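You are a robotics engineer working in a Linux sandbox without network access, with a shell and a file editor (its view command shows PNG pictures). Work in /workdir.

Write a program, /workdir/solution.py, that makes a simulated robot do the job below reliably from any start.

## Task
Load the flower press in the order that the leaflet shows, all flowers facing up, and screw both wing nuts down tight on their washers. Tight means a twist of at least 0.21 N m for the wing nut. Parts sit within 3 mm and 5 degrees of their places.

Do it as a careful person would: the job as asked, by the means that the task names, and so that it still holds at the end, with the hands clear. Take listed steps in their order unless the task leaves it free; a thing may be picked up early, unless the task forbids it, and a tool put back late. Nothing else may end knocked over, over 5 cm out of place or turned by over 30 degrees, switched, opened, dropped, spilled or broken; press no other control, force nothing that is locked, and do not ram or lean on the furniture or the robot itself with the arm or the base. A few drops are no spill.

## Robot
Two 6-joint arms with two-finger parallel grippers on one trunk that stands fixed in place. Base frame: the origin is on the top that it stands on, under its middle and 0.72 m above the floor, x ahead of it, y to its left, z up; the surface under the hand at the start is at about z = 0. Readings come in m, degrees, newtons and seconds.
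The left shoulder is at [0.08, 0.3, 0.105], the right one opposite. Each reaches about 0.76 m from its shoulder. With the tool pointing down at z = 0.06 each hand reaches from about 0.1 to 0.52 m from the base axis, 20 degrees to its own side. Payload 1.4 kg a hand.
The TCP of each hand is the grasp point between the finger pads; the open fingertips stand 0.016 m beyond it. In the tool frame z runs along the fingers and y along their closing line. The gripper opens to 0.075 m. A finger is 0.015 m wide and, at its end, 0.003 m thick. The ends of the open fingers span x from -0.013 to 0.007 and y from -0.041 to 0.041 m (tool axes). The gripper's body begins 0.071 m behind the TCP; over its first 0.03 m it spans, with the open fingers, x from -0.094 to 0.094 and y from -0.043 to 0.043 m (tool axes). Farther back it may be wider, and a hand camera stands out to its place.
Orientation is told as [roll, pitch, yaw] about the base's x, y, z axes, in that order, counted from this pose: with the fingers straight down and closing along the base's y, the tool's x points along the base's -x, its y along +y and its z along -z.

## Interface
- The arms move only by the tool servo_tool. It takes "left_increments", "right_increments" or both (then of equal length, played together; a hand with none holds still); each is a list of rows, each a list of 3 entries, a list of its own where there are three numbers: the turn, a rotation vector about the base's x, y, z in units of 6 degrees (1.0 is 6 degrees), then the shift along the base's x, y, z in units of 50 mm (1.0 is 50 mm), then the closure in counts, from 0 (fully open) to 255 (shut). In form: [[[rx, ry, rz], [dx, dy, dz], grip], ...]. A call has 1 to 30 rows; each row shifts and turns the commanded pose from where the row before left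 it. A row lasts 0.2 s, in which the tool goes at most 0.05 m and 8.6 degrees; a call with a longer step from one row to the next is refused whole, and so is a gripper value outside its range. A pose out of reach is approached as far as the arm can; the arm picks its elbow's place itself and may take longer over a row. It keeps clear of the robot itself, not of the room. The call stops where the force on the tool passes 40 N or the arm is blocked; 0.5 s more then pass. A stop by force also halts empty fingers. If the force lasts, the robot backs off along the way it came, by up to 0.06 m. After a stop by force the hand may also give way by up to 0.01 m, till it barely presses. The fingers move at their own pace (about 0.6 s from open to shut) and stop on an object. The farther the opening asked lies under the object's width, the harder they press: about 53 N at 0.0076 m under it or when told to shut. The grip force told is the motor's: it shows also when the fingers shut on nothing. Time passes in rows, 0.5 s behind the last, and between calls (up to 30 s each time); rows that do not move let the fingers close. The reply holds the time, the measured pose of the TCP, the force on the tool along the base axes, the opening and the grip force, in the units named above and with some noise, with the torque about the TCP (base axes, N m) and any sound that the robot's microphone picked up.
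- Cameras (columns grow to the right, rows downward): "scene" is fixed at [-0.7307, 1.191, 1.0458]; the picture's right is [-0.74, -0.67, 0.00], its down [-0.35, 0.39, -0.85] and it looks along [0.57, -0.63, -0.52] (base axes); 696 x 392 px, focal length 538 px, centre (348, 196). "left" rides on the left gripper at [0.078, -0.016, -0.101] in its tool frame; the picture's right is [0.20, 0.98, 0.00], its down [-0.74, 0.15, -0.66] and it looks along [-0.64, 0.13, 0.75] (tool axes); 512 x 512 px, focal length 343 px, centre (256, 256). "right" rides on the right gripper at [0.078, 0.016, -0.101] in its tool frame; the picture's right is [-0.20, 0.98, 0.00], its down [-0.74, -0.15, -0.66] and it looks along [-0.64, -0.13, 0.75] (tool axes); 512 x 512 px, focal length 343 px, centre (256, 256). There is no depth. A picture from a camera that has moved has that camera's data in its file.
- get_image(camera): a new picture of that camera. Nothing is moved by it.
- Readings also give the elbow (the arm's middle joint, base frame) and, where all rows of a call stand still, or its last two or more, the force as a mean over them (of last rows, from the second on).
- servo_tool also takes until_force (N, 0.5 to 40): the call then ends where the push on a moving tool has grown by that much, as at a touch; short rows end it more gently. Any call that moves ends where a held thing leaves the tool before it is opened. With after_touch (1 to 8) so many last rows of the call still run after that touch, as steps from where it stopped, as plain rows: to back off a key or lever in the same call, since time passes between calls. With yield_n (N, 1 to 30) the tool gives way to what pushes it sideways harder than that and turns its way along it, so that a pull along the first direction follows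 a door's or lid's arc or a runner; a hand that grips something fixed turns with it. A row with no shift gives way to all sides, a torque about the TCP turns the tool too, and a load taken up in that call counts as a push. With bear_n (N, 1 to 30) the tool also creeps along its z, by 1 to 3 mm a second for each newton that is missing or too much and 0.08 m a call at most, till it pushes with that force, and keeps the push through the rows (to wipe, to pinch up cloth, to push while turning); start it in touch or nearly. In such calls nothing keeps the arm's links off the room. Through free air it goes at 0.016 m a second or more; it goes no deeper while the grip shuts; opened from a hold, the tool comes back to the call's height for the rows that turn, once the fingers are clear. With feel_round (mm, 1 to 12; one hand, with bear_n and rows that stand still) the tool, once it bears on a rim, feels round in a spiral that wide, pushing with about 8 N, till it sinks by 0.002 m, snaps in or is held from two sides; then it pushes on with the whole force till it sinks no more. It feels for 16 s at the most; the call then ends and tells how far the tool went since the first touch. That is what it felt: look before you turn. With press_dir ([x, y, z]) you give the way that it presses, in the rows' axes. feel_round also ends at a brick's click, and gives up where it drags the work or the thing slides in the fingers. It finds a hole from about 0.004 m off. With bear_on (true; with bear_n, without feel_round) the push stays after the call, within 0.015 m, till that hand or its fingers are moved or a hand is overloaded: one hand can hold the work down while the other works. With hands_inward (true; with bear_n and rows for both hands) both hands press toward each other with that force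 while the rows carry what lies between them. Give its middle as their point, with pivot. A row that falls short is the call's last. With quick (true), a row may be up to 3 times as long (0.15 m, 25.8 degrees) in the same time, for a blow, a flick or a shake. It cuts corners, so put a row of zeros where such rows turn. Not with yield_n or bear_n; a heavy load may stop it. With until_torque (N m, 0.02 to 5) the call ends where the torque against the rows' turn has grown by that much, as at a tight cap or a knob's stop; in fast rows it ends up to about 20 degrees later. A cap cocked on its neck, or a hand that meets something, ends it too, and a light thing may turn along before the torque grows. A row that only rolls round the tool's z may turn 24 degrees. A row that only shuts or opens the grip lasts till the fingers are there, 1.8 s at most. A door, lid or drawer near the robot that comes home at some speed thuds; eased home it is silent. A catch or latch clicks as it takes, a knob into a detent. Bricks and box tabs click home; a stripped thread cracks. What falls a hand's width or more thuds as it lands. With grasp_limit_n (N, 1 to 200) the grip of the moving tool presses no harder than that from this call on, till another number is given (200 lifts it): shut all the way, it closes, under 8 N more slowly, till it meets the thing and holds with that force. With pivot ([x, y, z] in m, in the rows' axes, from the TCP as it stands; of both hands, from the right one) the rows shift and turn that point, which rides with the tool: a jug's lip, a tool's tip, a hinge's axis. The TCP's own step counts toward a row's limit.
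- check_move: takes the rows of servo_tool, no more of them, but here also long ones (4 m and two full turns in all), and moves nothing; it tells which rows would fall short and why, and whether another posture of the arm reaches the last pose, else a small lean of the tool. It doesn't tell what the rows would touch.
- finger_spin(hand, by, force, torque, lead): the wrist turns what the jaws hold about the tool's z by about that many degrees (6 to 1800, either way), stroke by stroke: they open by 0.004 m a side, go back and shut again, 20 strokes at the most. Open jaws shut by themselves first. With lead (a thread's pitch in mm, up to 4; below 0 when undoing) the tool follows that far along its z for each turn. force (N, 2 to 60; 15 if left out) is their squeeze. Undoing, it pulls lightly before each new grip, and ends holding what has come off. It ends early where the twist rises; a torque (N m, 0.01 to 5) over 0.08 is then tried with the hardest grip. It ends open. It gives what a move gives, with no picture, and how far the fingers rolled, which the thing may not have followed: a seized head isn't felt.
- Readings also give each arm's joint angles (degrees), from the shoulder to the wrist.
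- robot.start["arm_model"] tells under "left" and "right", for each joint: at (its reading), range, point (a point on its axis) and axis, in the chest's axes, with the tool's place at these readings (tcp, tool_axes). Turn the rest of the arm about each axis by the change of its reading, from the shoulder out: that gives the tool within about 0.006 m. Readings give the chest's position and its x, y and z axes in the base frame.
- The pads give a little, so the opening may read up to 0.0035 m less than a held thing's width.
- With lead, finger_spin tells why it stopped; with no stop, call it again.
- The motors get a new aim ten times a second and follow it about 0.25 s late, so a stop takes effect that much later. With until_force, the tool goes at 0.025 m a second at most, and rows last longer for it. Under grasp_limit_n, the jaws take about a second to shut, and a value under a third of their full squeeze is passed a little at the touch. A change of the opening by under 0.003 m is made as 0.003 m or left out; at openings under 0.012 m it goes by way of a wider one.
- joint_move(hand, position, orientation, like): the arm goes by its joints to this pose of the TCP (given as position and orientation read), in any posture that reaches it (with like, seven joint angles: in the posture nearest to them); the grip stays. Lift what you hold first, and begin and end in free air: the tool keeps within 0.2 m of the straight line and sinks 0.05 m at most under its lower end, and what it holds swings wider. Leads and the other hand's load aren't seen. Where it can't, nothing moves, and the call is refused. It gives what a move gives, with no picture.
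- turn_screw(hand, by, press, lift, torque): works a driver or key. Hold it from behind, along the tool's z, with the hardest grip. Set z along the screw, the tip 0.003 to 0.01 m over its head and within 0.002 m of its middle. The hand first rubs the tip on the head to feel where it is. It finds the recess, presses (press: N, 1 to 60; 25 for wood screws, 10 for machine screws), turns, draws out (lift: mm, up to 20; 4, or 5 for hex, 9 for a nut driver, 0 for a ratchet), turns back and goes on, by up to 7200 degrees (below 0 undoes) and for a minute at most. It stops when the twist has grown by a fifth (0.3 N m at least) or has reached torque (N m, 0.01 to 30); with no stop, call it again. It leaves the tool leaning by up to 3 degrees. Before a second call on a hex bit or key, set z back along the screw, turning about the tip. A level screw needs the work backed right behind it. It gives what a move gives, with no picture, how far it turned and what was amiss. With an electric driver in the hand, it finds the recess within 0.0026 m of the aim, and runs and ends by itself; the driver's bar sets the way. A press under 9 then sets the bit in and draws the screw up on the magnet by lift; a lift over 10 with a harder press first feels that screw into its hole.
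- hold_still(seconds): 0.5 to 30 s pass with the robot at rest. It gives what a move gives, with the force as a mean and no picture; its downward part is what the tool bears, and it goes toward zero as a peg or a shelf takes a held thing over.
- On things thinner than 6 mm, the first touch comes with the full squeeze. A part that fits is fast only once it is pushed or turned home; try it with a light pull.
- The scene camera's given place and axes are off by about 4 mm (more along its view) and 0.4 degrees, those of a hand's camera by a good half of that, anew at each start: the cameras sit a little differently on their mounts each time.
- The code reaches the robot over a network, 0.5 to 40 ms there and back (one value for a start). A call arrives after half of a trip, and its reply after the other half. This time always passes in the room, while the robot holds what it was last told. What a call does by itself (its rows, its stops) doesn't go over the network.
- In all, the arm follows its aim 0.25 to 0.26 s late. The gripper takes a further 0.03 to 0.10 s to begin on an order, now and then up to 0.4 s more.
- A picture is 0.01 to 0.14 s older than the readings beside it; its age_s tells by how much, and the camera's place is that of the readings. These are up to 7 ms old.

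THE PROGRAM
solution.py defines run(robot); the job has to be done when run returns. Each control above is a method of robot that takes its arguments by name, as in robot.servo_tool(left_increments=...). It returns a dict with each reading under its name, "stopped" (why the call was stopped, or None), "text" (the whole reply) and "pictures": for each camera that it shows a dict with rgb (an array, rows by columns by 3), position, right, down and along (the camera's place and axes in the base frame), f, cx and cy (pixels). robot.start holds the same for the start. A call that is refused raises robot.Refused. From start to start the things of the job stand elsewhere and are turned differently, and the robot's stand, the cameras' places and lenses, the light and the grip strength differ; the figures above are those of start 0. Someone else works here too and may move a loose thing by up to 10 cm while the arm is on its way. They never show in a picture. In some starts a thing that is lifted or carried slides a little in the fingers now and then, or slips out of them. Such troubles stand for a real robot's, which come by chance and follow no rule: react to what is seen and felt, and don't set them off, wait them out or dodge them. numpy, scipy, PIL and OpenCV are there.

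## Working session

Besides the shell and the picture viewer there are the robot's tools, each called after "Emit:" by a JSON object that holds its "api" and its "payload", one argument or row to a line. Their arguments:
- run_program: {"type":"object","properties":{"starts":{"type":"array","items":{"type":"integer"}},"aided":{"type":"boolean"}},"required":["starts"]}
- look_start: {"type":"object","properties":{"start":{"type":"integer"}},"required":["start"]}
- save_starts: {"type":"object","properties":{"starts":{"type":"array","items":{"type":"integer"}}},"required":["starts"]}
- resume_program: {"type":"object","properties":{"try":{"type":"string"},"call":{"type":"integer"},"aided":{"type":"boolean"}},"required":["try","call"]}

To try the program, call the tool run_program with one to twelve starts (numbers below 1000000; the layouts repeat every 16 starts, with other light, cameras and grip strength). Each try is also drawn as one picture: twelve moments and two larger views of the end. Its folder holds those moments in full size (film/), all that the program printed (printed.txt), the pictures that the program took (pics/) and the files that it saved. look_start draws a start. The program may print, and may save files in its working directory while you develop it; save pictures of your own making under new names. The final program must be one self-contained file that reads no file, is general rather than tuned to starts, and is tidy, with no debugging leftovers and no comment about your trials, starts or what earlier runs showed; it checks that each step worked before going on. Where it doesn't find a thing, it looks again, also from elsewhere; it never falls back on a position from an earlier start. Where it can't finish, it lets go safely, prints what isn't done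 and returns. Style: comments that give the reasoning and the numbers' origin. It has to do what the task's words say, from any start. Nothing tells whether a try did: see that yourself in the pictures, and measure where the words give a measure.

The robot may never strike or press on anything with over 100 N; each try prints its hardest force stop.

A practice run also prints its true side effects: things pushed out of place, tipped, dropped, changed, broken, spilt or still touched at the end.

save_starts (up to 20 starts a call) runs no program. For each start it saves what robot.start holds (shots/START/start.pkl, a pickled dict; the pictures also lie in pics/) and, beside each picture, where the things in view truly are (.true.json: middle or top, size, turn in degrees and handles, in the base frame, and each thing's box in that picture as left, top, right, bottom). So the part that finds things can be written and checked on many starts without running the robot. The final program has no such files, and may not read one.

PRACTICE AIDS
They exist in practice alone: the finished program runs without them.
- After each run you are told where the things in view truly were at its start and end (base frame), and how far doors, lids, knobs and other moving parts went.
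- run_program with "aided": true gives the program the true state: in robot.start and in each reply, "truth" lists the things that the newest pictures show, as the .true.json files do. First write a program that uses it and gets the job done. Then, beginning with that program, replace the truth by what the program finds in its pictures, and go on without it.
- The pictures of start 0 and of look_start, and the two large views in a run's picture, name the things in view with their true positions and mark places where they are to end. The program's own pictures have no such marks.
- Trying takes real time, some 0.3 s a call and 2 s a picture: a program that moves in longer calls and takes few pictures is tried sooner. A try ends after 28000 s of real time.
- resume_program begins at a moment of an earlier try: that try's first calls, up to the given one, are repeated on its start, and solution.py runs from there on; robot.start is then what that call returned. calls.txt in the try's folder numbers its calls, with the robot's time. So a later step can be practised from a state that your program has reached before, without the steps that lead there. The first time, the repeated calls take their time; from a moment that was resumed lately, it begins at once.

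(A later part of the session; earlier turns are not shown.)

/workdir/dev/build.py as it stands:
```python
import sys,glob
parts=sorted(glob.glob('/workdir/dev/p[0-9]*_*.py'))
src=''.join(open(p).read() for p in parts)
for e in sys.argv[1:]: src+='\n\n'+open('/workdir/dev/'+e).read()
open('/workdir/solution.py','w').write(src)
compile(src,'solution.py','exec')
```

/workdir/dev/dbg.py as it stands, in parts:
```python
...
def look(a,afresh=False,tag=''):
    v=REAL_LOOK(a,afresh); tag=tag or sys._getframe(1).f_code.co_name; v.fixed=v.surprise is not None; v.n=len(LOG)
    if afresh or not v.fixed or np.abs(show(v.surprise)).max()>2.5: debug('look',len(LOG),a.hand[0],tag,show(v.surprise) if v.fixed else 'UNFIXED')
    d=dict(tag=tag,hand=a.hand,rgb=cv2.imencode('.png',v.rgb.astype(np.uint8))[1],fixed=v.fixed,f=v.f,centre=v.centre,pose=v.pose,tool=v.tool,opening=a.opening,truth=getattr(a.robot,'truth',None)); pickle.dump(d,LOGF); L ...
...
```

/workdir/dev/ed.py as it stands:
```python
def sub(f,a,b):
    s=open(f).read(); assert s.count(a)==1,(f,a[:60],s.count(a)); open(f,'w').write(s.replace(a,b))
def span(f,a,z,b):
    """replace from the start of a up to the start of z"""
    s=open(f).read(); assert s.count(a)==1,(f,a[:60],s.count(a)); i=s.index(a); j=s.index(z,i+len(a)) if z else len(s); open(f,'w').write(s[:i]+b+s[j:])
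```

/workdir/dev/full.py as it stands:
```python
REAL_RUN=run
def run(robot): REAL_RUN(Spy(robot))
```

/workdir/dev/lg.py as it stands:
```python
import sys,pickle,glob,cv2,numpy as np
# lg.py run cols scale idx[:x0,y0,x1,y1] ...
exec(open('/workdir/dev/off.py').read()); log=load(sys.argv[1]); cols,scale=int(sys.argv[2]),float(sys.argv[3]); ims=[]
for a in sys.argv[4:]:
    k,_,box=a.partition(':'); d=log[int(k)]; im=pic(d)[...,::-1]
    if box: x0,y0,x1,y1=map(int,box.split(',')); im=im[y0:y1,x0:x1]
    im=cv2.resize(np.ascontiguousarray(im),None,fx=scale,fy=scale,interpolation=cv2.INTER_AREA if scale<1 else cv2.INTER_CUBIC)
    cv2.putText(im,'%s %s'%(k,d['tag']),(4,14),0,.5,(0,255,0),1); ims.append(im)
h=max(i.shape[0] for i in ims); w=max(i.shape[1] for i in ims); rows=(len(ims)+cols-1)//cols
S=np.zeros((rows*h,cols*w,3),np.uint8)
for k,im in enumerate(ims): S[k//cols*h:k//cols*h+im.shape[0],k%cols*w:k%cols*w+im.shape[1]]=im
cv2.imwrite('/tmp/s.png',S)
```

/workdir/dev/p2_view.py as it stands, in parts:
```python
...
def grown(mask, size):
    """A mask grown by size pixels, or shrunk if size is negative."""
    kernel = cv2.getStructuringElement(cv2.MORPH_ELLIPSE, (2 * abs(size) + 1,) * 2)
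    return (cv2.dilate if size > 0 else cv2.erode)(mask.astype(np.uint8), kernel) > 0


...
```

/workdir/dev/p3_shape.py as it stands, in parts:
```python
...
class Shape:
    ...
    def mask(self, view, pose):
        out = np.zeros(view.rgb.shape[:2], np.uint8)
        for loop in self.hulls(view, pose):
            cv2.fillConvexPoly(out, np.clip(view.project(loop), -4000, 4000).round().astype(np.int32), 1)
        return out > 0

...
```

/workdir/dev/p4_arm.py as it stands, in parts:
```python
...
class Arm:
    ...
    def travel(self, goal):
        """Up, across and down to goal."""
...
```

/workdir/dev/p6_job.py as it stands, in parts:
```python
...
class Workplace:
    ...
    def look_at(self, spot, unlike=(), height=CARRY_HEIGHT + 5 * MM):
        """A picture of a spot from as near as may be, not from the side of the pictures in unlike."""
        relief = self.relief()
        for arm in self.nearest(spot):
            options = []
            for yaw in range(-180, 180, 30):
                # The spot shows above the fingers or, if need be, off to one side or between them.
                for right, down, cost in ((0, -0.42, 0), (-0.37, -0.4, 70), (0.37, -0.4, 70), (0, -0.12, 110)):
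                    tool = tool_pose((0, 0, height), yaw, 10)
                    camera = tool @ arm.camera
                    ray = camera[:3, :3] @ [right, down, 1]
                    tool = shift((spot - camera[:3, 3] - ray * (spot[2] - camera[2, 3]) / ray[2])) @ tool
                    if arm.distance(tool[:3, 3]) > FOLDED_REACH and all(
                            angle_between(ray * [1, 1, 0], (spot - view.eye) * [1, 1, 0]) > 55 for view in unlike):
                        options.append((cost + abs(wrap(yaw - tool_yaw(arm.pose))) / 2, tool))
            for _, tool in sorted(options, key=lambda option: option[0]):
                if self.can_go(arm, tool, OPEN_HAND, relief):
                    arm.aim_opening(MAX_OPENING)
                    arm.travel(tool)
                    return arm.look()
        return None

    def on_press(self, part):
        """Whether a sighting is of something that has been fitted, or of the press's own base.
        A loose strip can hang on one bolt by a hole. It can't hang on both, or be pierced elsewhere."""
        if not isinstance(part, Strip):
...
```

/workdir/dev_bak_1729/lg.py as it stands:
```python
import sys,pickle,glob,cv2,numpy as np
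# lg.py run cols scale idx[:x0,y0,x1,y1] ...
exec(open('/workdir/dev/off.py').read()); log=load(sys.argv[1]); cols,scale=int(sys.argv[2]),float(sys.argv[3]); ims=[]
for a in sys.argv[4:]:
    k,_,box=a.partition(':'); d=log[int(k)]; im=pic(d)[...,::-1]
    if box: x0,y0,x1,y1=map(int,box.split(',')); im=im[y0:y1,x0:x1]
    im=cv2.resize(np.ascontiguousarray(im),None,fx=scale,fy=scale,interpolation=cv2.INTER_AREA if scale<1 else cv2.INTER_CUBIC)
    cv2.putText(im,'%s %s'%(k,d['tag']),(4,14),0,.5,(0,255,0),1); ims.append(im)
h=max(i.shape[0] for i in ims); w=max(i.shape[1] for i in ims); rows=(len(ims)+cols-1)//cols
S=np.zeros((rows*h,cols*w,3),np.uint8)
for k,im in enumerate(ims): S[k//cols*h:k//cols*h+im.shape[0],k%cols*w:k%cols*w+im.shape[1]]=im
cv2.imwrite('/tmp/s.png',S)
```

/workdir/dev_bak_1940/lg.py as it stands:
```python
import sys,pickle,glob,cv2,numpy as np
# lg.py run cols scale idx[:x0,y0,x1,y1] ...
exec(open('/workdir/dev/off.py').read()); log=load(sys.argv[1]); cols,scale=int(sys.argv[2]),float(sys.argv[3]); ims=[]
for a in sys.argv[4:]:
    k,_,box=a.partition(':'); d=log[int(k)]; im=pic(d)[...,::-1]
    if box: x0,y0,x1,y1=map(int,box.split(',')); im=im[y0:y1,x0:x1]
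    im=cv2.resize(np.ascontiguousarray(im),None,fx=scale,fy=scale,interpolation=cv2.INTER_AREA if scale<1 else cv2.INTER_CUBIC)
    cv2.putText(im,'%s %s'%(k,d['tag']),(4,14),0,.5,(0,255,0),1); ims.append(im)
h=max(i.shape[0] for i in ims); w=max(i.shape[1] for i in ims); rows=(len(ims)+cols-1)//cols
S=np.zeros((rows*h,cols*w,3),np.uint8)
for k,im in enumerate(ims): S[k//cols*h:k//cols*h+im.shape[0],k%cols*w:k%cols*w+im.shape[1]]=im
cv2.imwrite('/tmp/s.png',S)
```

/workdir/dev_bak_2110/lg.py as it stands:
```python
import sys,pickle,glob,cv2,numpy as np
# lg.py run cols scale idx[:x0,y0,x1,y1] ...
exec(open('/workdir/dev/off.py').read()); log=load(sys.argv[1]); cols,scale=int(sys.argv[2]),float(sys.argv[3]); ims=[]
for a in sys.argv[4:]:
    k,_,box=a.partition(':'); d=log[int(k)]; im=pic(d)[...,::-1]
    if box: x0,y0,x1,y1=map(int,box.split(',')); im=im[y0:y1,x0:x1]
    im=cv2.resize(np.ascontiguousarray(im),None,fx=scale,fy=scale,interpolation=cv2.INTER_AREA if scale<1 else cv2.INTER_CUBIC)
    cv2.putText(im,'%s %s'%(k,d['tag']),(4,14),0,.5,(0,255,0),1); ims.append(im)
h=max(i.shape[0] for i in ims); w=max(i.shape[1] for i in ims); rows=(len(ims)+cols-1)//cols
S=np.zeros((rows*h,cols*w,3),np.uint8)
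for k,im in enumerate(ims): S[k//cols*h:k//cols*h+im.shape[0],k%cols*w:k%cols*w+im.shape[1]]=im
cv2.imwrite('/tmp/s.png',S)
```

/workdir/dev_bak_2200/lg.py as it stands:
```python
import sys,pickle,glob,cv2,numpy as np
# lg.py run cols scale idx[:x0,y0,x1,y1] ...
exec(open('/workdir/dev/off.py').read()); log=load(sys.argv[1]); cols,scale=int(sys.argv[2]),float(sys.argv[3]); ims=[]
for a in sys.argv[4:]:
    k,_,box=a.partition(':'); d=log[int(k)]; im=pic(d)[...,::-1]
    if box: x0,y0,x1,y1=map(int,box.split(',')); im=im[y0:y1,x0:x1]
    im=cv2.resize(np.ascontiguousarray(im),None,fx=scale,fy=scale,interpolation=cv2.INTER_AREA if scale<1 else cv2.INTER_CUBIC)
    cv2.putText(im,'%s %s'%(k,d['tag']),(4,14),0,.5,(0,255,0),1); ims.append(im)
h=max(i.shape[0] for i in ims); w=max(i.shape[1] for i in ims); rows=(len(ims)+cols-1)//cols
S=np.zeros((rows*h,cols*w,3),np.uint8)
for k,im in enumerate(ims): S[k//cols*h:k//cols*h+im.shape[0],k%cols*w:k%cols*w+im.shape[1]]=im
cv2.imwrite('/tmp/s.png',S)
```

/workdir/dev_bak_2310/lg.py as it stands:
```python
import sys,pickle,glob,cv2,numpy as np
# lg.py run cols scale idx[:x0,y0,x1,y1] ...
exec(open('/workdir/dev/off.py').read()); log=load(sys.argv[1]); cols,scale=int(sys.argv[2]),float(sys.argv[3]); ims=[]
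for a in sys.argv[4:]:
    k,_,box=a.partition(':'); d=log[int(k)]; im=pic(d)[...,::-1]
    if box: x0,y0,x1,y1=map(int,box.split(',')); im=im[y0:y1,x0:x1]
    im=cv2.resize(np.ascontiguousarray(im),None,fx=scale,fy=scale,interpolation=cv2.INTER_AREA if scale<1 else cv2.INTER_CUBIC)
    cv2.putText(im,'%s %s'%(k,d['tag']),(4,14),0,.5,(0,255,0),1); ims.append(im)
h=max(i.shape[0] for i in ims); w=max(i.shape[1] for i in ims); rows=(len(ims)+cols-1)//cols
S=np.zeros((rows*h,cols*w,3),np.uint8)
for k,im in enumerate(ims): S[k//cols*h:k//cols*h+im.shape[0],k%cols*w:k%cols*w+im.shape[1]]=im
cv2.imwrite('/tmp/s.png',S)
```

```bash
cd /workdir; grep -v "forked" runs/040_start151/debug.txt | cut -c1-140 | grep -v " hover \| down " | awk 'NR>1' | awk '/\[87 #861\] study 3/{f=1} f' | head -90; cd dev; python3 lg.py 040_start151 3 1 65 66 71
```

```text
[87 #861] study 3 [(1, 0.42), (1, 0.42), (1, 0.41)] [-2.55 34.21 49.58] 123
[87 #861] studied 0 0 0.4231837201900887
[87 #862] grip left wing nut True 0 0 33 [-1.8  34.71 71.  ] 18 0.002
[89 #868] closed 0.0314 51.9 [ 0.2  0.1 -0.2]
[90 #869] gripped [-0.04  0.02  0.65  0.96 -0.16 -0.03] 0.45 [126.98 126.     1.66   0.1    0.02  20.83]
[91 #872] track [ -2.06  -2.06  84.49   0.12 159.67  73.74] slip [-1.04  0.07 -0.26 -0.1   0.02  0.25] 0.52 0.5
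[92 #874] press [ -0.    -0.   -89.89   0.49   0.13   0.  ] 0.48 [array([1.95, 0.08])]
[92 #878] on tip 0.8 [-1.92 -0.33 56.79] [ 2.7  1.1 13.4]
[92 #879] turned [ 0.7   1.43 56.25] [ 0.  -4.6  8.8] [-0.09 -0.31  0.07]
[94 #889] on bolt 56.4 -5 [0.43] expected (np.float64(56.3), -5) 0.75 [ 0.14 -0.44]
[94 #892] stroke -21 -111 None [0.01 0.05 0.08] 1.3 0.0148 [ 4.4 -3.7  2.6]
[96 #899] on bolt 56.2 -83 [0.5] expected (np.float64(56.1), -80) 0.69 [ 0.34 -0.  ]
[96 #906] stroke 81 -110 None [ 0.   -0.04  0.07] 0.9 0.0154 [ 3.1 -4.1  1.3]
[98 #913] on bolt 55.7 99 [0.44] expected (np.float64(55.7), 101) 0.65 [0.14 0.18]
[98 #919] stroke 83 -110 None [0.05 0.02 0.11] 1.2 0.0151 [ 4.9 -4.   1.1]
[100 #926] on bolt 55.2 -81 [0.46] expected (np.float64(55.2), -79) 0.64 [ 0.17 -0.61]
[100 #932] stroke 83 -110 None [ 0.02 -0.08  0.09] 1.1 0.0151 [ 2.7 -3.9  0.5]
[102 #939] on bolt 54.7 99 [0.48] expected (np.float64(54.7), 101) 0.64 [0.01 0.57]
[102 #944] stroke 83 -110 None [-0.01  0.02  0.12] 1.4 0.0151 [ 2.5 -1.3 -0.4]
[104 #951] on bolt 54.2 -82 [0.51] expected (np.float64(54.2), -79) 0.66 [ 0.08 -0.48]
[104 #954] stroke 82 -111 None [ 0.08 -0.02  0.09] 1.1 0.0154 [ 4.7 -4.6  1.6]
[106 #961] on bolt 53.7 98 [0.5] expected (np.float64(53.7), 100) 0.62 [ 0.02 -0.27]
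[106 #964] stroke 82 -110 None [ 0.02 -0.03  0.12] 1.0 0.0154 [ 4.5 -3.4  1.3]
[108 #971] on bolt 53.2 -81 [0.49] expected (np.float64(53.2), -79) 0.6 [ 0.05 -0.27]
[108 #978] stroke 83 -110 None [ 0.06 -0.04  0.08] 1.1 0.0154 [ 0.1 -0.5  0.4]
[110 #985] on bolt 52.7 99 [0.44] expected (np.float64(52.7), 101) 0.61 [-0.04  0.57]
[110 #991] stroke 83 -111 None [-0.07 -0.04  0.13] 1.0 0.0148 [ 3.1 -3.2 -0.3]
[112 #998] on bolt 52.2 -83 [0.45] expected (np.float64(52.2), -80) 0.61 [-0.06  0.1 ]
[112 #1002] stroke 81 -111 None [0.08 0.04 0.09] 1.1 0.0151 [ 3.9 -4.1  0.8]
[114 #1009] on bolt 51.6 98 [0.46] expected (np.float64(51.7), 100) 0.61 [-0.01  0.51]
[114 #1014] stroke 82 -111 None [ 0.03 -0.06  0.12] 1.2 0.0146 [ 3.2 -2.9 -0.1]
[116 #1021] on bolt 51.2 -83 [0.48] expected (np.float64(51.2), -80) 0.61 [-0.01  0.21]
[116 #1024] stroke 81 -39 stopped in row 18 (left hand): the torque grew by the amount asked; the commanded pose is now the measured one [ 0
[116 #1024]   twist -39 -0.11 2.2 0.0151 [-2.29  1.08  0.02]
[116 #1026]   twist -43 0.02 4.9 0.0154 [-2.09  0.42 -0.33]
[116 #1028]   twist -47 0.16 7.3 0.0157 [-2.02  0.84 -0.28]
[116 #1030]   twist -51 0.19 8.8 0.0162 [-2.25  0.52 -0.07]
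[116 #1032]   twist -55 0.23 9.3 0.0162 [-2.1   0.57 -0.12]
[116 #1034]   twist -59 0.28 9.2 0.0162 [-1.6   0.81  0.32]
[116 #1036]   twist -63 0.3 9.0 0.0162 [-1.72  0.62  0.02]
[116 #1038]   twist -67 0.32 10.0 0.0165 [-2.12  0.6  -0.01]
[116 #1040]   twist -71 0.33 10.4 0.0165 [-1.82  0.75  0.02]
[116 #1042]   twist -75 0.36 11.8 0.0168 [-1.86  0.78 -0.06]
[116 #1044]   twist -79 0.42 14.9 0.0168 [-1.71  0.91  0.18]
[116 #1045] DONE screwing a wing nut on 1436.2
[118 #1053] on bolt 51.2 137 [0.39, 0.39, 0.38] expected (np.float64(50.8), 132) 0.7 [-0.07 -0.22]
[118 #1057] stroke -59 -75 stopped in row 4 (left hand): the torque grew by the amount asked; the commanded pose is now the measured one [0.
[118 #1057]   twist -75 0.01 4.9 0.0157 [-1.24  1.83  0.37]
[118 #1059]   twist -79 0.17 8.4 0.0162 [-1.51  0.97  0.83]
[118 #1061]   twist -83 0.37 15.8 0.0171 [-1.37  0.8   0.15]
[118 #1062] DONE tightening a wing nut again 1463.9
[120 #1071] on bolt 50.9 -152 [0.5] expected (np.float64(51.1), -161) 0.76 [ 0.12 -1.17]
[120 #1077] stroke 12 -3 stopped in row 4 (right hand): the torque grew by the amount asked; the commanded pose is now the measured one [-0.
[120 #1077]   twist -3 -0.07 5.3 0.0154 [-0.35 -0.01 -0.54]
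[120 #1079]   twist -7 0.07 7.0 0.016 [-0.03 -0.01 -0.13]
[120 #1081]   twist -11 0.27 10.1 0.0165 [-0.43 -0.12 -0.46]
[120 #1083]   twist -15 0.32 10.1 0.0165 [-0.18 -0.15 -0.25]
[120 #1085]   twist -19 0.34 13.9 0.0168 [-0.19 -0.3   0.03]
[120 #1086] DONE tightening a wing nut again 1501.5
```

View /tmp/s.png

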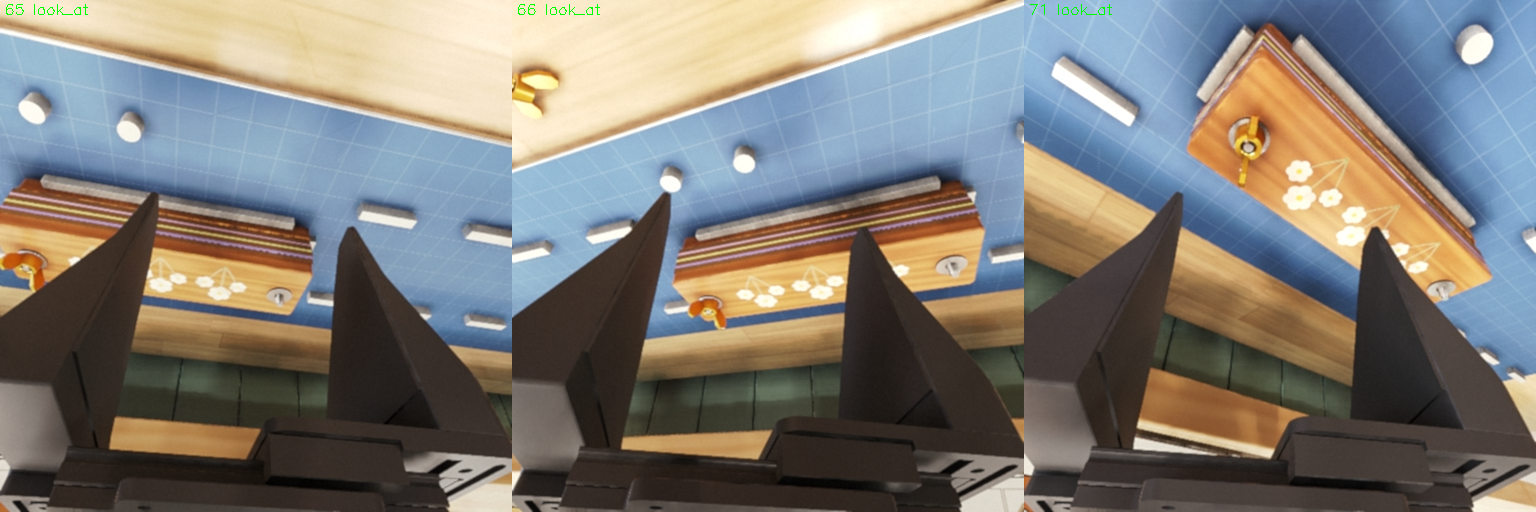

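```bash
cd /workdir/dev; grep -n "def mask" -A9 p3_shape.py; cat > /tmp/e.py <<'E'
exec(open('/workdir/dev/ed.py').read())
sub('p6_job.py',"""                    arm.travel(tool)
                    return arm.look()
        return None
""","""                    arm.travel(tool)
                    view = arm.look()
                    for part in self.fitted:   # or it might be taken for a loose one that lies farther off
                        view.clear &= ~grown(part.shape.mask(view, part.pose), 5)
                    return view
        return None
""")
E
python3 /tmp/e.py; python3 build.py dbg.py full.py
```

```text
30:    def mask(self, view, pose):
31-        out = np.zeros(view.rgb.shape[:2], np.uint8)
32-        for loop in self.hulls(view, pose):
33-            cv2.fillConvexPoly(out, np.clip(view.project(loop), -4000, 4000).round().astype(np.int32), 1)
34-        return out > 0
35-
36-    def outline(self, view, pose, spacing=3.0):
37-        """Points on the visible outline, their pixels, and the normals there, away from the thing."""
38-        loops, owners = self.hulls(view, pose), list(range(len(self.pieces)))
39-        for owner, loop in self.details:
```

Emit:
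{"api": "run_program", "payload": {
  "starts": [163,164,165,168,172,173,174,175,171,162]
}}

```text
start 163: the program ran to its end; ended at 1261 s after 892 calls; force stops 0; side effects: none; picture: runs/041_start163/film.png
truly, at the start (base frame, m): corrugated card pad middle [0.275, 0.195, 0.017], turned 0.0 degrees; flower blotter middle [0.275, -0.177, 0.016], turned 0.0 degrees; corrugated card pad middle [0.275, 0.277, 0.017], turned 0.0 degrees; flower blotter middle [0.275, -0.259, 0.016], turned 0.0 degrees; corrugated card pad middle [0.275, 0.359, 0.017], turned 0.0 degrees; flower blotter middle [0.275, -0.095, 0.016], turned 0.0 degrees; corrugated card pad middle [0.275, 0.441, 0.017], turned 0.0 degrees; flower press lid middle [0.275, -0.34, 0.02], turned 0.0 degrees; washer middle [0.19, 0.025, 0.017], turned -90.0 degrees; washer middle [0.19, -0.025, 0.017], turned -90.0 degrees; wing nut middle [0.157, 0.127, 0.01], turned -28.0 degrees; flower press base middle [0.275, 0.05, 0.033], turned -90.0 degrees; project board middle [0.275, 0.05, 0.008], turned -90.0 degrees; leaflet middle [0.529, 0.102, 0.273], turned -96.0 degrees; yellow t-shirt middle [0.14, 0.64, 0.032], its own corners (two of the hem, then the upper outer ends) [[0.144, 0.561, 0.001], [0.141, 0.633, 0.001], [0.244, 0.679, 0.001], [0.065, 0.579, 0.001]], the middle of its top edge [0.165, 0.734, 0.002], 21% lying open; gift tag rack middle [0.715, -0.26, 0.147], turned 90.0 degrees
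truly, at the end (base frame, m): corrugated card pad middle [0.275, 0.05, 0.02], turned -90.0 degrees; flower blotter middle [0.274, 0.05, 0.023], turned -90.0 degrees; corrugated card pad middle [0.274, 0.049, 0.026], turned -90.0 degrees; flower blotter middle [0.274, 0.049, 0.029], turned -90.0 degrees; corrugated card pad middle [0.274, 0.049, 0.032], turned -90.0 degrees; flower blotter middle [0.274, 0.05, 0.035], turned -90.0 degrees; corrugated card pad middle [0.275, 0.05, 0.038], turned -90.0 degrees; flower press lid middle [0.274, 0.049, 0.045], turned -90.0 degrees; washer middle [0.276, 0.133, 0.05], turned -99.0 degrees; washer middle [0.274, -0.033, 0.05], turned -87.0 degrees; wing nut middle [0.275, -0.033, 0.06], turned -166.0 degrees; wing nut middle [0.276, 0.133, 0.06], turned 116.0 degrees; yellow t-shirt middle [0.14, 0.64, 0.032], its own corners (two of the hem, then the upper outer ends) [[0.144, 0.561, 0.001], [0.141, 0.633, 0.001], [0.244, 0.679, 0.001], [0.065, 0.579, 0.001]], the middle of its top edge [0.165, 0.734, 0.002], 21% lying open; flower press base middle [0.275, 0.05, 0.033], turned -90.0 degrees; project board middle [0.275, 0.05, 0.008], turned -90.0 degrees
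The press is loaded as the leaflet shows, and both wing nuts are tight.

start 164: the program ran to its end; ended at 1328 s after 931 calls; force stops 0; side effects: none; picture: runs/041_start164/film.png
truly, at the start (base frame, m): corrugated card pad middle [0.275, 0.195, 0.017], turned 0.0 degrees; flower blotter middle [0.275, -0.177, 0.016], turned 0.0 degrees; corrugated card pad middle [0.275, 0.277, 0.017], turned 0.0 degrees; flower blotter middle [0.275, -0.259, 0.016], turned 0.0 degrees; corrugated card pad middle [0.275, 0.359, 0.017], turned 0.0 degrees; flower blotter middle [0.275, -0.095, 0.016], turned 0.0 degrees; corrugated card pad middle [0.275, 0.441, 0.017], turned 0.0 degrees; flower press lid middle [0.275, -0.34, 0.02], turned 0.0 degrees; washer middle [0.19, 0.025, 0.017], turned -90.0 degrees; washer middle [0.19, -0.025, 0.017], turned -90.0 degrees; wing nut middle [0.14, 0.143, 0.005], turned -67.0 degrees; wing nut middle [0.149, 0.058, 0.008], turned -102.0 degrees; flower press base middle [0.275, 0.05, 0.033], turned -90.0 degrees; project board middle [0.275, 0.05, 0.008], turned -90.0 degrees; leaflet middle [0.518, 0.123, 0.273], turned -89.0 degrees; yellow t-shirt middle [0.14, 0.64, 0.032], its own corners (two of the hem, then the upper outer ends) [[0.144, 0.561, 0.001], [0.141, 0.633, 0.001], [0.244, 0.679, 0.001], [0.065, 0.579, 0.001]], the middle of its top edge [0.165, 0.734, 0.002], 21% lying open
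truly, at the end (base frame, m): corrugated card pad middle [0.275, 0.05, 0.02], turned -90.0 degrees; flower blotter middle [0.275, 0.049, 0.023], turned -90.0 degrees; corrugated card pad middle [0.275, 0.051, 0.026], turned -90.0 degrees; flower blotter middle [0.275, 0.049, 0.029], turned -90.0 degrees; corrugated card pad middle [0.275, 0.051, 0.032], turned -90.0 degrees; flower blotter middle [0.275, 0.051, 0.035], turned -90.0 degrees; corrugated card pad middle [0.275, 0.05, 0.038], turned -90.0 degrees; flower press lid middle [0.275, 0.05, 0.045], turned -90.0 degrees; washer middle [0.275, 0.133, 0.05], turned -94.0 degrees; washer middle [0.274, -0.033, 0.05], turned -69.0 degrees; wing nut middle [0.275, 0.133, 0.06], turned -50.0 degrees; wing nut middle [0.274, -0.033, 0.06], turned -165.0 degrees; yellow t-shirt middle [0.14, 0.64, 0.032], its own corners (two of the hem, then the upper outer ends) [[0.144, 0.561, 0.001], [0.141, 0.633, 0.001], [0.244, 0.679, 0.001], [0.065, 0.579, 0.001]], the middle of its top edge [0.165, 0.734, 0.002], 21% lying open; flower press base middle [0.275, 0.05, 0.033], turned -90.0 degrees; project board middle [0.275, 0.05, 0.008], turned -90.0 degrees; leaflet middle [0.518, 0.123, 0.273], turned -89.0 degrees
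Trying again: the lid has slipped out of the right hand.
Trying again: the lid has slipped out of the right hand.
Trying again: the lid has slipped out of the right hand.
Trying again: the wing nut has slipped out of the left hand.
The press is loaded as the leaflet shows, and both wing nuts are tight.

start 165: the program ran to its end; ended at 1389 s after 955 calls; force stops 0; side effects: none; picture: runs/041_start165/film.png
truly, at the start (base frame, m): corrugated card pad middle [0.275, 0.195, 0.017], turned 0.0 degrees; flower blotter middle [0.275, -0.177, 0.016], turned 0.0 degrees; corrugated card pad middle [0.275, 0.277, 0.017], turned 0.0 degrees; flower blotter middle [0.275, -0.259, 0.016], turned 0.0 degrees; corrugated card pad middle [0.275, 0.359, 0.017], turned 0.0 degrees; flower blotter middle [0.275, -0.095, 0.016], turned 0.0 degrees; corrugated card pad middle [0.275, 0.441, 0.017], turned 0.0 degrees; flower press lid middle [0.275, -0.34, 0.02], turned 0.0 degrees; flower press base middle [0.275, 0.05, 0.033], turned -90.0 degrees; project board middle [0.275, 0.05, 0.008], turned -90.0 degrees; leaflet middle [0.524, 0.063, 0.273], turned -90.0 degrees; project board middle [0.085, 0.338, -0.156], turned -90.0 degrees; filled resin mould middle [0.7, 0.33, 0.146], turned 90.0 degrees; yellow t-shirt middle [0.14, 0.64, 0.032], its own corners (two of the hem, then the upper outer ends) [[0.144, 0.561, 0.001], [0.141, 0.633, 0.001], [0.244, 0.679, 0.001], [0.065, 0.579, 0.001]], the middle of its top edge [0.165, 0.734, 0.002], 21% lying open; gift tag rack middle [0.715, -0.26, 0.147], turned 90.0 degrees; dish of teal paint middle [0.71, 0.44, 0.148], turned 90.0 degrees
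truly, at the end (base frame, m): corrugated card pad middle [0.275, 0.05, 0.02], turned -90.0 degrees; flower blotter middle [0.275, 0.05, 0.023], turned -90.0 degrees; corrugated card pad middle [0.275, 0.05, 0.026], turned -90.0 degrees; flower blotter middle [0.275, 0.049, 0.029], turned -90.0 degrees; corrugated card pad middle [0.275, 0.05, 0.032], turned -90.0 degrees; flower blotter middle [0.275, 0.05, 0.035], turned -90.0 degrees; corrugated card pad middle [0.276, 0.05, 0.038], turned -90.0 degrees; flower press lid middle [0.275, 0.05, 0.045], turned -90.0 degrees; washer middle [0.276, 0.132, 0.05], turned -93.0 degrees; wing nut middle [0.276, 0.133, 0.06], turned 134.0 degrees; yellow t-shirt middle [0.14, 0.64, 0.032], its own corners (two of the hem, then the upper outer ends) [[0.144, 0.561, 0.001], [0.141, 0.633, 0.001], [0.244, 0.679, 0.001], [0.065, 0.579, 0.001]], the middle of its top edge [0.165, 0.734, 0.002], 21% lying open; project board middle [0.085, 0.338, -0.156], turned -90.0 degrees; leaflet middle [0.037, -0.403, -0.187], turned -90.0 degrees; flower press base middle [0.275, 0.05, 0.033], turned -90.0 degrees; project board middle [0.275, 0.05, 0.008], turned -90.0 degrees
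The press is loaded as the leaflet shows, and both wing nuts are tight.

start 168: the program ran to its end; ended at 1343 s after 930 calls; force stops 0; side effects: none; picture: runs/041_start168/film.png
truly, at the start (base frame, m): corrugated card pad middle [0.275, 0.195, 0.017], turned 0.0 degrees; flower blotter middle [0.275, -0.177, 0.016], turned 0.0 degrees; corrugated card pad middle [0.275, 0.277, 0.017], turned 0.0 degrees; flower blotter middle [0.275, -0.259, 0.016], turned 0.0 degrees; corrugated card pad middle [0.275, 0.359, 0.017], turned 0.0 degrees; flower blotter middle [0.275, -0.095, 0.016], turned 0.0 degrees; corrugated card pad middle [0.275, 0.441, 0.017], turned 0.0 degrees; flower press lid middle [0.275, -0.34, 0.02], turned 0.0 degrees; washer middle [0.19, 0.025, 0.017], turned -90.0 degrees; washer middle [0.19, -0.025, 0.017], turned -90.0 degrees; wing nut middle [0.117, -0.044, 0.005], turned 38.0 degrees; wing nut middle [0.079, 0.08, 0.005], turned 93.0 degrees; flower press base middle [0.275, 0.05, 0.033], turned -90.0 degrees; project board middle [0.275, 0.05, 0.008], turned -90.0 degrees; leaflet middle [0.513, 0.103, 0.273], turned -90.0 degrees; yellow t-shirt middle [0.14, 0.64, 0.032], its own corners (two of the hem, then the upper outer ends) [[0.144, 0.561, 0.001], [0.141, 0.633, 0.001], [0.244, 0.679, 0.001], [0.065, 0.579, 0.001]], the middle of its top edge [0.165, 0.734, 0.002], 21% lying open
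truly, at the end (base frame, m): corrugated card pad middle [0.276, 0.05, 0.02], turned -90.0 degrees; flower blotter middle [0.274, 0.05, 0.023], turned -90.0 degrees; corrugated card pad middle [0.274, 0.049, 0.026], turned -90.0 degrees; flower blotter middle [0.274, 0.05, 0.029], turned -90.0 degrees; corrugated card pad middle [0.274, 0.05, 0.032], turned -90.0 degrees; flower blotter middle [0.274, 0.05, 0.035], turned -90.0 degrees; corrugated card pad middle [0.275, 0.05, 0.038], turned -90.0 degrees; flower press lid middle [0.276, 0.049, 0.045], turned -91.0 degrees; washer middle [0.276, 0.133, 0.051], turned -95.0 degrees; wing nut middle [0.275, -0.033, 0.06], turned -172.0 degrees; wing nut middle [0.276, 0.133, 0.06], turned 138.0 degrees; yellow t-shirt middle [0.14, 0.64, 0.032], its own corners (two of the hem, then the upper outer ends) [[0.144, 0.561, 0.001], [0.141, 0.633, 0.001], [0.244, 0.679, 0.001], [0.065, 0.579, 0.001]], the middle of its top edge [0.165, 0.734, 0.002], 21% lying open; flower press base middle [0.275, 0.05, 0.033], turned -90.0 degrees; project board middle [0.275, 0.05, 0.008], turned -90.0 degrees
Trying again: the lid has slipped out of the right hand.
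The press is loaded as the leaflet shows, and both wing nuts are tight.

start 172: the program ran to its end; ended at 1224 s after 863 calls; force stops 0; side effects: none; picture: runs/041_start172/film.png
truly, at the start (base frame, m): corrugated card pad middle [0.275, 0.395, 0.017], turned 0.0 degrees; flower blotter middle [0.275, 0.023, 0.016], turned 0.0 degrees; corrugated card pad middle [0.275, 0.477, 0.017], turned 0.0 degrees; flower blotter middle [0.275, -0.059, 0.016], turned 0.0 degrees; corrugated card pad middle [0.275, 0.559, 0.017], turned 0.0 degrees; flower blotter middle [0.275, 0.105, 0.016], turned 0.0 degrees; corrugated card pad middle [0.275, 0.641, 0.017], turned 0.0 degrees; flower press lid middle [0.275, -0.14, 0.02], turned 0.0 degrees; washer middle [0.19, 0.175, 0.017], turned -90.0 degrees; wing nut middle [0.12, 0.224, 0.005], turned 137.0 degrees; wing nut middle [0.218, 0.265, 0.011], turned -92.0 degrees; flower press base middle [0.275, 0.25, 0.033], turned -90.0 degrees; project board middle [0.275, 0.25, 0.008], turned -90.0 degrees; leaflet middle [0.521, 0.223, 0.273], turned -84.0 degrees; badge shell middle [0.725, -0.28, 0.143], turned 90.0 degrees; badge shell middle [0.725, -0.355, 0.143], turned 90.0 degrees
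truly, at the end (base frame, m): corrugated card pad middle [0.274, 0.249, 0.02], turned -90.0 degrees; flower blotter middle [0.274, 0.249, 0.023], turned -90.0 degrees; corrugated card pad middle [0.274, 0.249, 0.026], turned -90.0 degrees; flower blotter middle [0.274, 0.249, 0.029], turned -90.0 degrees; corrugated card pad middle [0.274, 0.249, 0.032], turned -90.0 degrees; flower blotter middle [0.275, 0.249, 0.035], turned -90.0 degrees; corrugated card pad middle [0.275, 0.249, 0.038], turned -90.0 degrees; flower press lid middle [0.275, 0.249, 0.045], turned -90.0 degrees; washer middle [0.275, 0.167, 0.051], turned -88.0 degrees; wing nut middle [0.274, 0.167, 0.06], turned 143.0 degrees; wing nut middle [0.275, 0.333, 0.06], turned 141.0 degrees; flower press base middle [0.275, 0.25, 0.033], turned -90.0 degrees; project board middle [0.275, 0.25, 0.008], turned -90.0 degrees; leaflet middle [0.521, 0.223, 0.273], turned -84.0 degrees; yellow t-shirt middle [0.14, 0.84, 0.032], its own corners (two of the hem, then the upper outer ends) [[0.144, 0.761, 0.001], [0.141, 0.833, 0.001], [0.244, 0.879, 0.001], [0.065, 0.779, 0.001]], the middle of its top edge [0.165, 0.934, 0.002], 21% lying open
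Trying again: the wing nut lies where neither hand gets at it.
The press is loaded as the leaflet shows, and both wing nuts are tight.

start 173: the program ran to its end; ended at 1421 s after 1004 calls; force stops 0; side effects: none; picture: runs/041_start173/film.png
truly, at the start (base frame, m): corrugated card pad middle [0.275, 0.195, 0.017], turned 0.0 degrees; flower blotter middle [0.275, -0.177, 0.016], turned 0.0 degrees; corrugated card pad middle [0.275, 0.277, 0.017], turned 0.0 degrees; flower blotter middle [0.275, -0.259, 0.016], turned 0.0 degrees; corrugated card pad middle [0.275, 0.359, 0.017], turned 0.0 degrees; flower blotter middle [0.275, -0.095, 0.016], turned 0.0 degrees; corrugated card pad middle [0.275, 0.441, 0.017], turned 0.0 degrees; flower press lid middle [0.275, -0.34, 0.02], turned 0.0 degrees; washer middle [0.19, 0.025, 0.017], turned -90.0 degrees; washer middle [0.19, -0.025, 0.017], turned -90.0 degrees; wing nut middle [0.144, -0.041, 0.006], turned -60.0 degrees; wing nut middle [0.069, 0.044, 0.005], turned 76.0 degrees; flower press base middle [0.275, 0.05, 0.033], turned -90.0 degrees; project board middle [0.275, 0.05, 0.008], turned -90.0 degrees; leaflet middle [0.518, 0.081, 0.273], turned -85.0 degrees; yellow t-shirt middle [0.14, 0.64, 0.032], its own corners (two of the hem, then the upper outer ends) [[0.144, 0.561, 0.001], [0.141, 0.633, 0.001], [0.244, 0.679, 0.001], [0.065, 0.579, 0.001]], the middle of its top edge [0.165, 0.734, 0.002], 21% lying open
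truly, at the end (base frame, m): corrugated card pad middle [0.276, 0.049, 0.02], turned -90.0 degrees; flower blotter middle [0.275, 0.05, 0.023], turned -90.0 degrees; corrugated card pad middle [0.276, 0.049, 0.026], turned -90.0 degrees; flower blotter middle [0.274, 0.051, 0.029], turned -91.0 degrees; corrugated card pad middle [0.276, 0.049, 0.032], turned -91.0 degrees; flower blotter middle [0.276, 0.049, 0.035], turned -90.0 degrees; corrugated card pad middle [0.275, 0.049, 0.038], turned -91.0 degrees; flower press lid middle [0.276, 0.049, 0.045], turned -90.0 degrees; washer middle [0.276, 0.133, 0.05], turned -93.0 degrees; wing nut middle [0.275, -0.033, 0.06], turned 171.0 degrees; wing nut middle [0.276, 0.133, 0.06], turned 110.0 degrees; yellow t-shirt middle [0.14, 0.64, 0.032], its own corners (two of the hem, then the upper outer ends) [[0.144, 0.561, 0.001], [0.141, 0.633, 0.001], [0.244, 0.679, 0.001], [0.065, 0.579, 0.001]], the middle of its top edge [0.165, 0.734, 0.002], 21% lying open
The press is loaded as the leaflet shows, and both wing nuts are tight.

start 174: the program ran to its end; ended at 1333 s after 959 calls; force stops 0; side effects: none; picture: runs/041_start174/film.png
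truly, at the start (base frame, m): corrugated card pad middle [0.275, 0.195, 0.017], turned 0.0 degrees; flower blotter middle [0.275, -0.177, 0.016], turned 0.0 degrees; corrugated card pad middle [0.275, 0.277, 0.017], turned 0.0 degrees; flower blotter middle [0.275, -0.259, 0.016], turned 0.0 degrees; corrugated card pad middle [0.275, 0.359, 0.017], turned 0.0 degrees; flower blotter middle [0.275, -0.095, 0.016], turned 0.0 degrees; corrugated card pad middle [0.275, 0.441, 0.017], turned 0.0 degrees; flower press lid middle [0.275, -0.34, 0.02], turned 0.0 degrees; wing nut middle [0.144, 0.09, 0.006], turned 32.0 degrees; flower press base middle [0.275, 0.05, 0.033], turned -90.0 degrees; project board middle [0.275, 0.05, 0.008], turned -90.0 degrees; leaflet middle [0.518, 0.072, 0.273], turned -91.0 degrees; yellow t-shirt middle [0.14, 0.64, 0.032], its own corners (two of the hem, then the upper outer ends) [[0.144, 0.561, 0.001], [0.141, 0.633, 0.001], [0.244, 0.679, 0.001], [0.065, 0.579, 0.001]], the middle of its top edge [0.165, 0.734, 0.002], 21% lying open; gift tag rack middle [0.715, -0.26, 0.147], turned 90.0 degrees; round gift tag middle [0.715, -0.332, 0.154], turned 90.0 degrees; round gift tag middle [0.715, -0.26, 0.154], turned 90.0 degrees
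truly, at the end (base frame, m): corrugated card pad middle [0.275, 0.05, 0.02], turned -90.0 degrees; flower blotter middle [0.275, 0.05, 0.023], turned -90.0 degrees; corrugated card pad middle [0.276, 0.05, 0.026], turned -90.0 degrees; flower blotter middle [0.276, 0.05, 0.029], turned -90.0 degrees; corrugated card pad middle [0.276, 0.05, 0.032], turned -90.0 degrees; flower blotter middle [0.274, 0.049, 0.035], turned -90.0 degrees; corrugated card pad middle [0.274, 0.05, 0.038], turned -90.0 degrees; flower press lid middle [0.275, 0.05, 0.045], turned -90.0 degrees; washer middle [0.276, 0.133, 0.05], turned -95.0 degrees; wing nut middle [0.276, 0.133, 0.06], turned 130.0 degrees; wing nut middle [0.275, -0.033, 0.06], turned -164.0 degrees; yellow t-shirt middle [0.14, 0.64, 0.032], its own corners (two of the hem, then the upper outer ends) [[0.144, 0.561, 0.001], [0.141, 0.633, 0.001], [0.244, 0.679, 0.001], [0.065, 0.579, 0.001]], the middle of its top edge [0.165, 0.734, 0.002], 21% lying open; leaflet middle [0.037, -0.403, -0.187], turned -90.0 degrees
Trying again: the pad has slipped out of the left hand.
Trying again: the pad has slipped out of the left hand.
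The press is loaded as the leaflet shows, and both wing nuts are tight.

start 175: the program ran to its end; ended at 1344 s after 957 calls; force stops 0; side effects: none; picture: runs/041_start175/film.png
truly, at the start (base frame, m): corrugated card pad middle [0.275, 0.195, 0.017], turned 0.0 degrees; flower blotter middle [0.275, -0.177, 0.016], turned 0.0 degrees; corrugated card pad middle [0.275, 0.277, 0.017], turned 0.0 degrees; flower blotter middle [0.275, -0.259, 0.016], turned 0.0 degrees; corrugated card pad middle [0.275, 0.359, 0.017], turned 0.0 degrees; flower blotter middle [0.275, -0.095, 0.016], turned 0.0 degrees; corrugated card pad middle [0.275, 0.441, 0.017], turned 0.0 degrees; flower press lid middle [0.275, -0.34, 0.02], turned 0.0 degrees; wing nut middle [0.206, 0.098, 0.011], turned -133.0 degrees; flower press base middle [0.275, 0.05, 0.033], turned -90.0 degrees; project board middle [0.275, 0.05, 0.008], turned -90.0 degrees; leaflet middle [0.508, -0.017, 0.273], turned -87.0 degrees; project board middle [0.085, 0.338, -0.156], turned -90.0 degrees; filled resin mould middle [0.7, 0.33, 0.146], turned 90.0 degrees; yellow t-shirt middle [0.14, 0.64, 0.032], its own corners (two of the hem, then the upper outer ends) [[0.144, 0.561, 0.001], [0.141, 0.633, 0.001], [0.244, 0.679, 0.001], [0.065, 0.579, 0.001]], the middle of its top edge [0.165, 0.734, 0.002], 21% lying open; dish of teal paint middle [0.71, 0.44, 0.148], turned 90.0 degrees
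truly, at the end (base frame, m): corrugated card pad middle [0.275, 0.05, 0.02], turned -90.0 degrees; flower blotter middle [0.275, 0.05, 0.023], turned -90.0 degrees; corrugated card pad middle [0.274, 0.05, 0.026], turned -90.0 degrees; flower blotter middle [0.274, 0.05, 0.029], turned -90.0 degrees; corrugated card pad middle [0.274, 0.049, 0.032], turned -90.0 degrees; flower blotter middle [0.275, 0.049, 0.035], turned -90.0 degrees; corrugated card pad middle [0.275, 0.049, 0.038], turned -90.0 degrees; flower press lid middle [0.275, 0.05, 0.045], turned -90.0 degrees; washer middle [0.275, 0.132, 0.05], turned -87.0 degrees; wing nut middle [0.275, -0.033, 0.06], turned -172.0 degrees; wing nut middle [0.276, 0.133, 0.06], turned -75.0 degrees; yellow t-shirt middle [0.14, 0.64, 0.032], its own corners (two of the hem, then the upper outer ends) [[0.144, 0.561, 0.001], [0.141, 0.633, 0.001], [0.244, 0.679, 0.001], [0.065, 0.579, 0.001]], the middle of its top edge [0.165, 0.734, 0.002], 21% lying open; project board middle [0.085, 0.338, -0.156], turned -90.0 degrees; leaflet middle [0.037, -0.403, -0.187], turned -90.0 degrees; flower press base middle [0.275, 0.05, 0.033], turned -90.0 degrees; project board middle [0.275, 0.05, 0.008], turned -90.0 degrees
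Trying again: the wing nut lies where neither hand gets at it.
Trying again: the wing nut was missed by the left hand.
The press is loaded as the leaflet shows, and both wing nuts are tight.

start 171: the program ran to its end; ended at 1376 s after 979 calls; force stops 1, the hardest at 40 N; side effects: none; picture: runs/041_start171/film.png
truly, at the start (base frame, m): corrugated card pad middle [0.275, 0.195, 0.017], turned 0.0 degrees; flower blotter middle [0.275, -0.177, 0.016], turned 0.0 degrees; corrugated card pad middle [0.275, 0.277, 0.017], turned 0.0 degrees; flower blotter middle [0.275, -0.259, 0.016], turned 0.0 degrees; corrugated card pad middle [0.275, 0.359, 0.017], turned 0.0 degrees; flower blotter middle [0.275, -0.095, 0.016], turned 0.0 degrees; corrugated card pad middle [0.275, 0.441, 0.017], turned 0.0 degrees; flower press lid middle [0.275, -0.34, 0.02], turned 0.0 degrees; wing nut middle [0.08, 0.09, 0.005], turned 66.0 degrees; wing nut middle [0.109, -0.058, 0.005], turned 147.0 degrees; flower press base middle [0.275, 0.05, 0.033], turned -90.0 degrees; project board middle [0.275, 0.05, 0.008], turned -90.0 degrees; leaflet middle [0.522, -0.033, 0.273], turned -87.0 degrees; filled resin mould middle [0.7, 0.33, 0.146], turned 90.0 degrees; yellow t-shirt middle [0.14, 0.64, 0.032], its own corners (two of the hem, then the upper outer ends) [[0.144, 0.561, 0.001], [0.141, 0.633, 0.001], [0.244, 0.679, 0.001], [0.065, 0.579, 0.001]], the middle of its top edge [0.165, 0.734, 0.002], 21% lying open; dish of teal paint middle [0.71, 0.44, 0.148], turned 90.0 degrees
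truly, at the end (base frame, m): corrugated card pad middle [0.275, 0.05, 0.02], turned -90.0 degrees; flower blotter middle [0.274, 0.05, 0.023], turned -90.0 degrees; corrugated card pad middle [0.274, 0.05, 0.026], turned -90.0 degrees; flower blotter middle [0.276, 0.05, 0.029], turned -90.0 degrees; corrugated card pad middle [0.276, 0.05, 0.032], turned -90.0 degrees; flower blotter middle [0.275, 0.05, 0.035], turned -90.0 degrees; corrugated card pad middle [0.275, 0.05, 0.038], turned -90.0 degrees; flower press lid middle [0.275, 0.051, 0.045], turned -91.0 degrees; washer middle [0.276, 0.133, 0.051], turned -91.0 degrees; wing nut middle [0.275, -0.033, 0.06], turned -167.0 degrees; wing nut middle [0.276, 0.133, 0.06], turned 134.0 degrees; yellow t-shirt middle [0.14, 0.64, 0.032], its own corners (two of the hem, then the upper outer ends) [[0.144, 0.561, 0.001], [0.141, 0.633, 0.001], [0.244, 0.679, 0.001], [0.065, 0.579, 0.001]], the middle of its top edge [0.165, 0.734, 0.002], 21% lying open; leaflet middle [0.037, -0.403, -0.187], turned -90.0 degrees; flower press base middle [0.275, 0.05, 0.033], turned -90.0 degrees; project board middle [0.275, 0.05, 0.008], turned -90.0 degrees
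Trying again: the wing nut does not show where it was believed to be.
The press is loaded as the leaflet shows, and both wing nuts are tight.

start 162: the program ran to its end; ended at 1404 s after 993 calls; force stops 1, the hardest at 40 N; side effects: none; picture: runs/041_start162/film.png
truly, at the start (base frame, m): corrugated card pad middle [0.275, 0.195, 0.017], turned 0.0 degrees; flower blotter middle [0.275, -0.177, 0.016], turned 0.0 degrees; corrugated card pad middle [0.275, 0.277, 0.017], turned 0.0 degrees; flower blotter middle [0.275, -0.259, 0.016], turned 0.0 degrees; corrugated card pad middle [0.275, 0.359, 0.017], turned 0.0 degrees; flower blotter middle [0.275, -0.095, 0.016], turned 0.0 degrees; corrugated card pad middle [0.275, 0.441, 0.017], turned 0.0 degrees; flower press lid middle [0.275, -0.34, 0.02], turned 0.0 degrees; wing nut middle [0.08, 0.009, 0.005], turned -26.0 degrees; flower press base middle [0.275, 0.05, 0.033], turned -90.0 degrees; project board middle [0.275, 0.05, 0.008], turned -90.0 degrees; leaflet middle [0.527, 0.051, 0.273], turned -83.0 degrees; yellow t-shirt middle [0.14, 0.64, 0.032], its own corners (two of the hem, then the upper outer ends) [[0.144, 0.561, 0.001], [0.141, 0.633, 0.001], [0.244, 0.679, 0.001], [0.065, 0.579, 0.001]], the middle of its top edge [0.165, 0.734, 0.002], 21% lying open; gift tag rack middle [0.715, -0.26, 0.147], turned 90.0 degrees; round gift tag middle [0.715, -0.26, 0.154], turned 90.0 degrees; round gift tag middle [0.715, -0.332, 0.154], turned 90.0 degrees
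truly, at the end (base frame, m): corrugated card pad middle [0.275, 0.05, 0.02], turned -90.0 degrees; flower blotter middle [0.275, 0.05, 0.023], turned -90.0 degrees; corrugated card pad middle [0.275, 0.051, 0.032], turned -90.0 degrees; flower blotter middle [0.274, 0.05, 0.035], turned -90.0 degrees; flower press lid middle [0.275, 0.051, 0.045], turned -90.0 degrees; washer middle [0.276, 0.132, 0.05], turned -93.0 degrees; wing nut middle [0.276, 0.133, 0.06], turned -117.0 degrees; yellow t-shirt middle [0.14, 0.64, 0.032], its own corners (two of the hem, then the upper outer ends) [[0.144, 0.561, 0.001], [0.141, 0.633, 0.001], [0.244, 0.679, 0.001], [0.065, 0.579, 0.001]], the middle of its top edge [0.165, 0.734, 0.002], 21% lying open; flower press base middle [0.275, 0.05, 0.033], turned -90.0 degrees; project board middle [0.275, 0.05, 0.008], turned -90.0 degrees
Trying again: the wing nut was missed by the left hand.
The press is loaded as the leaflet shows, and both wing nuts are tight.
```

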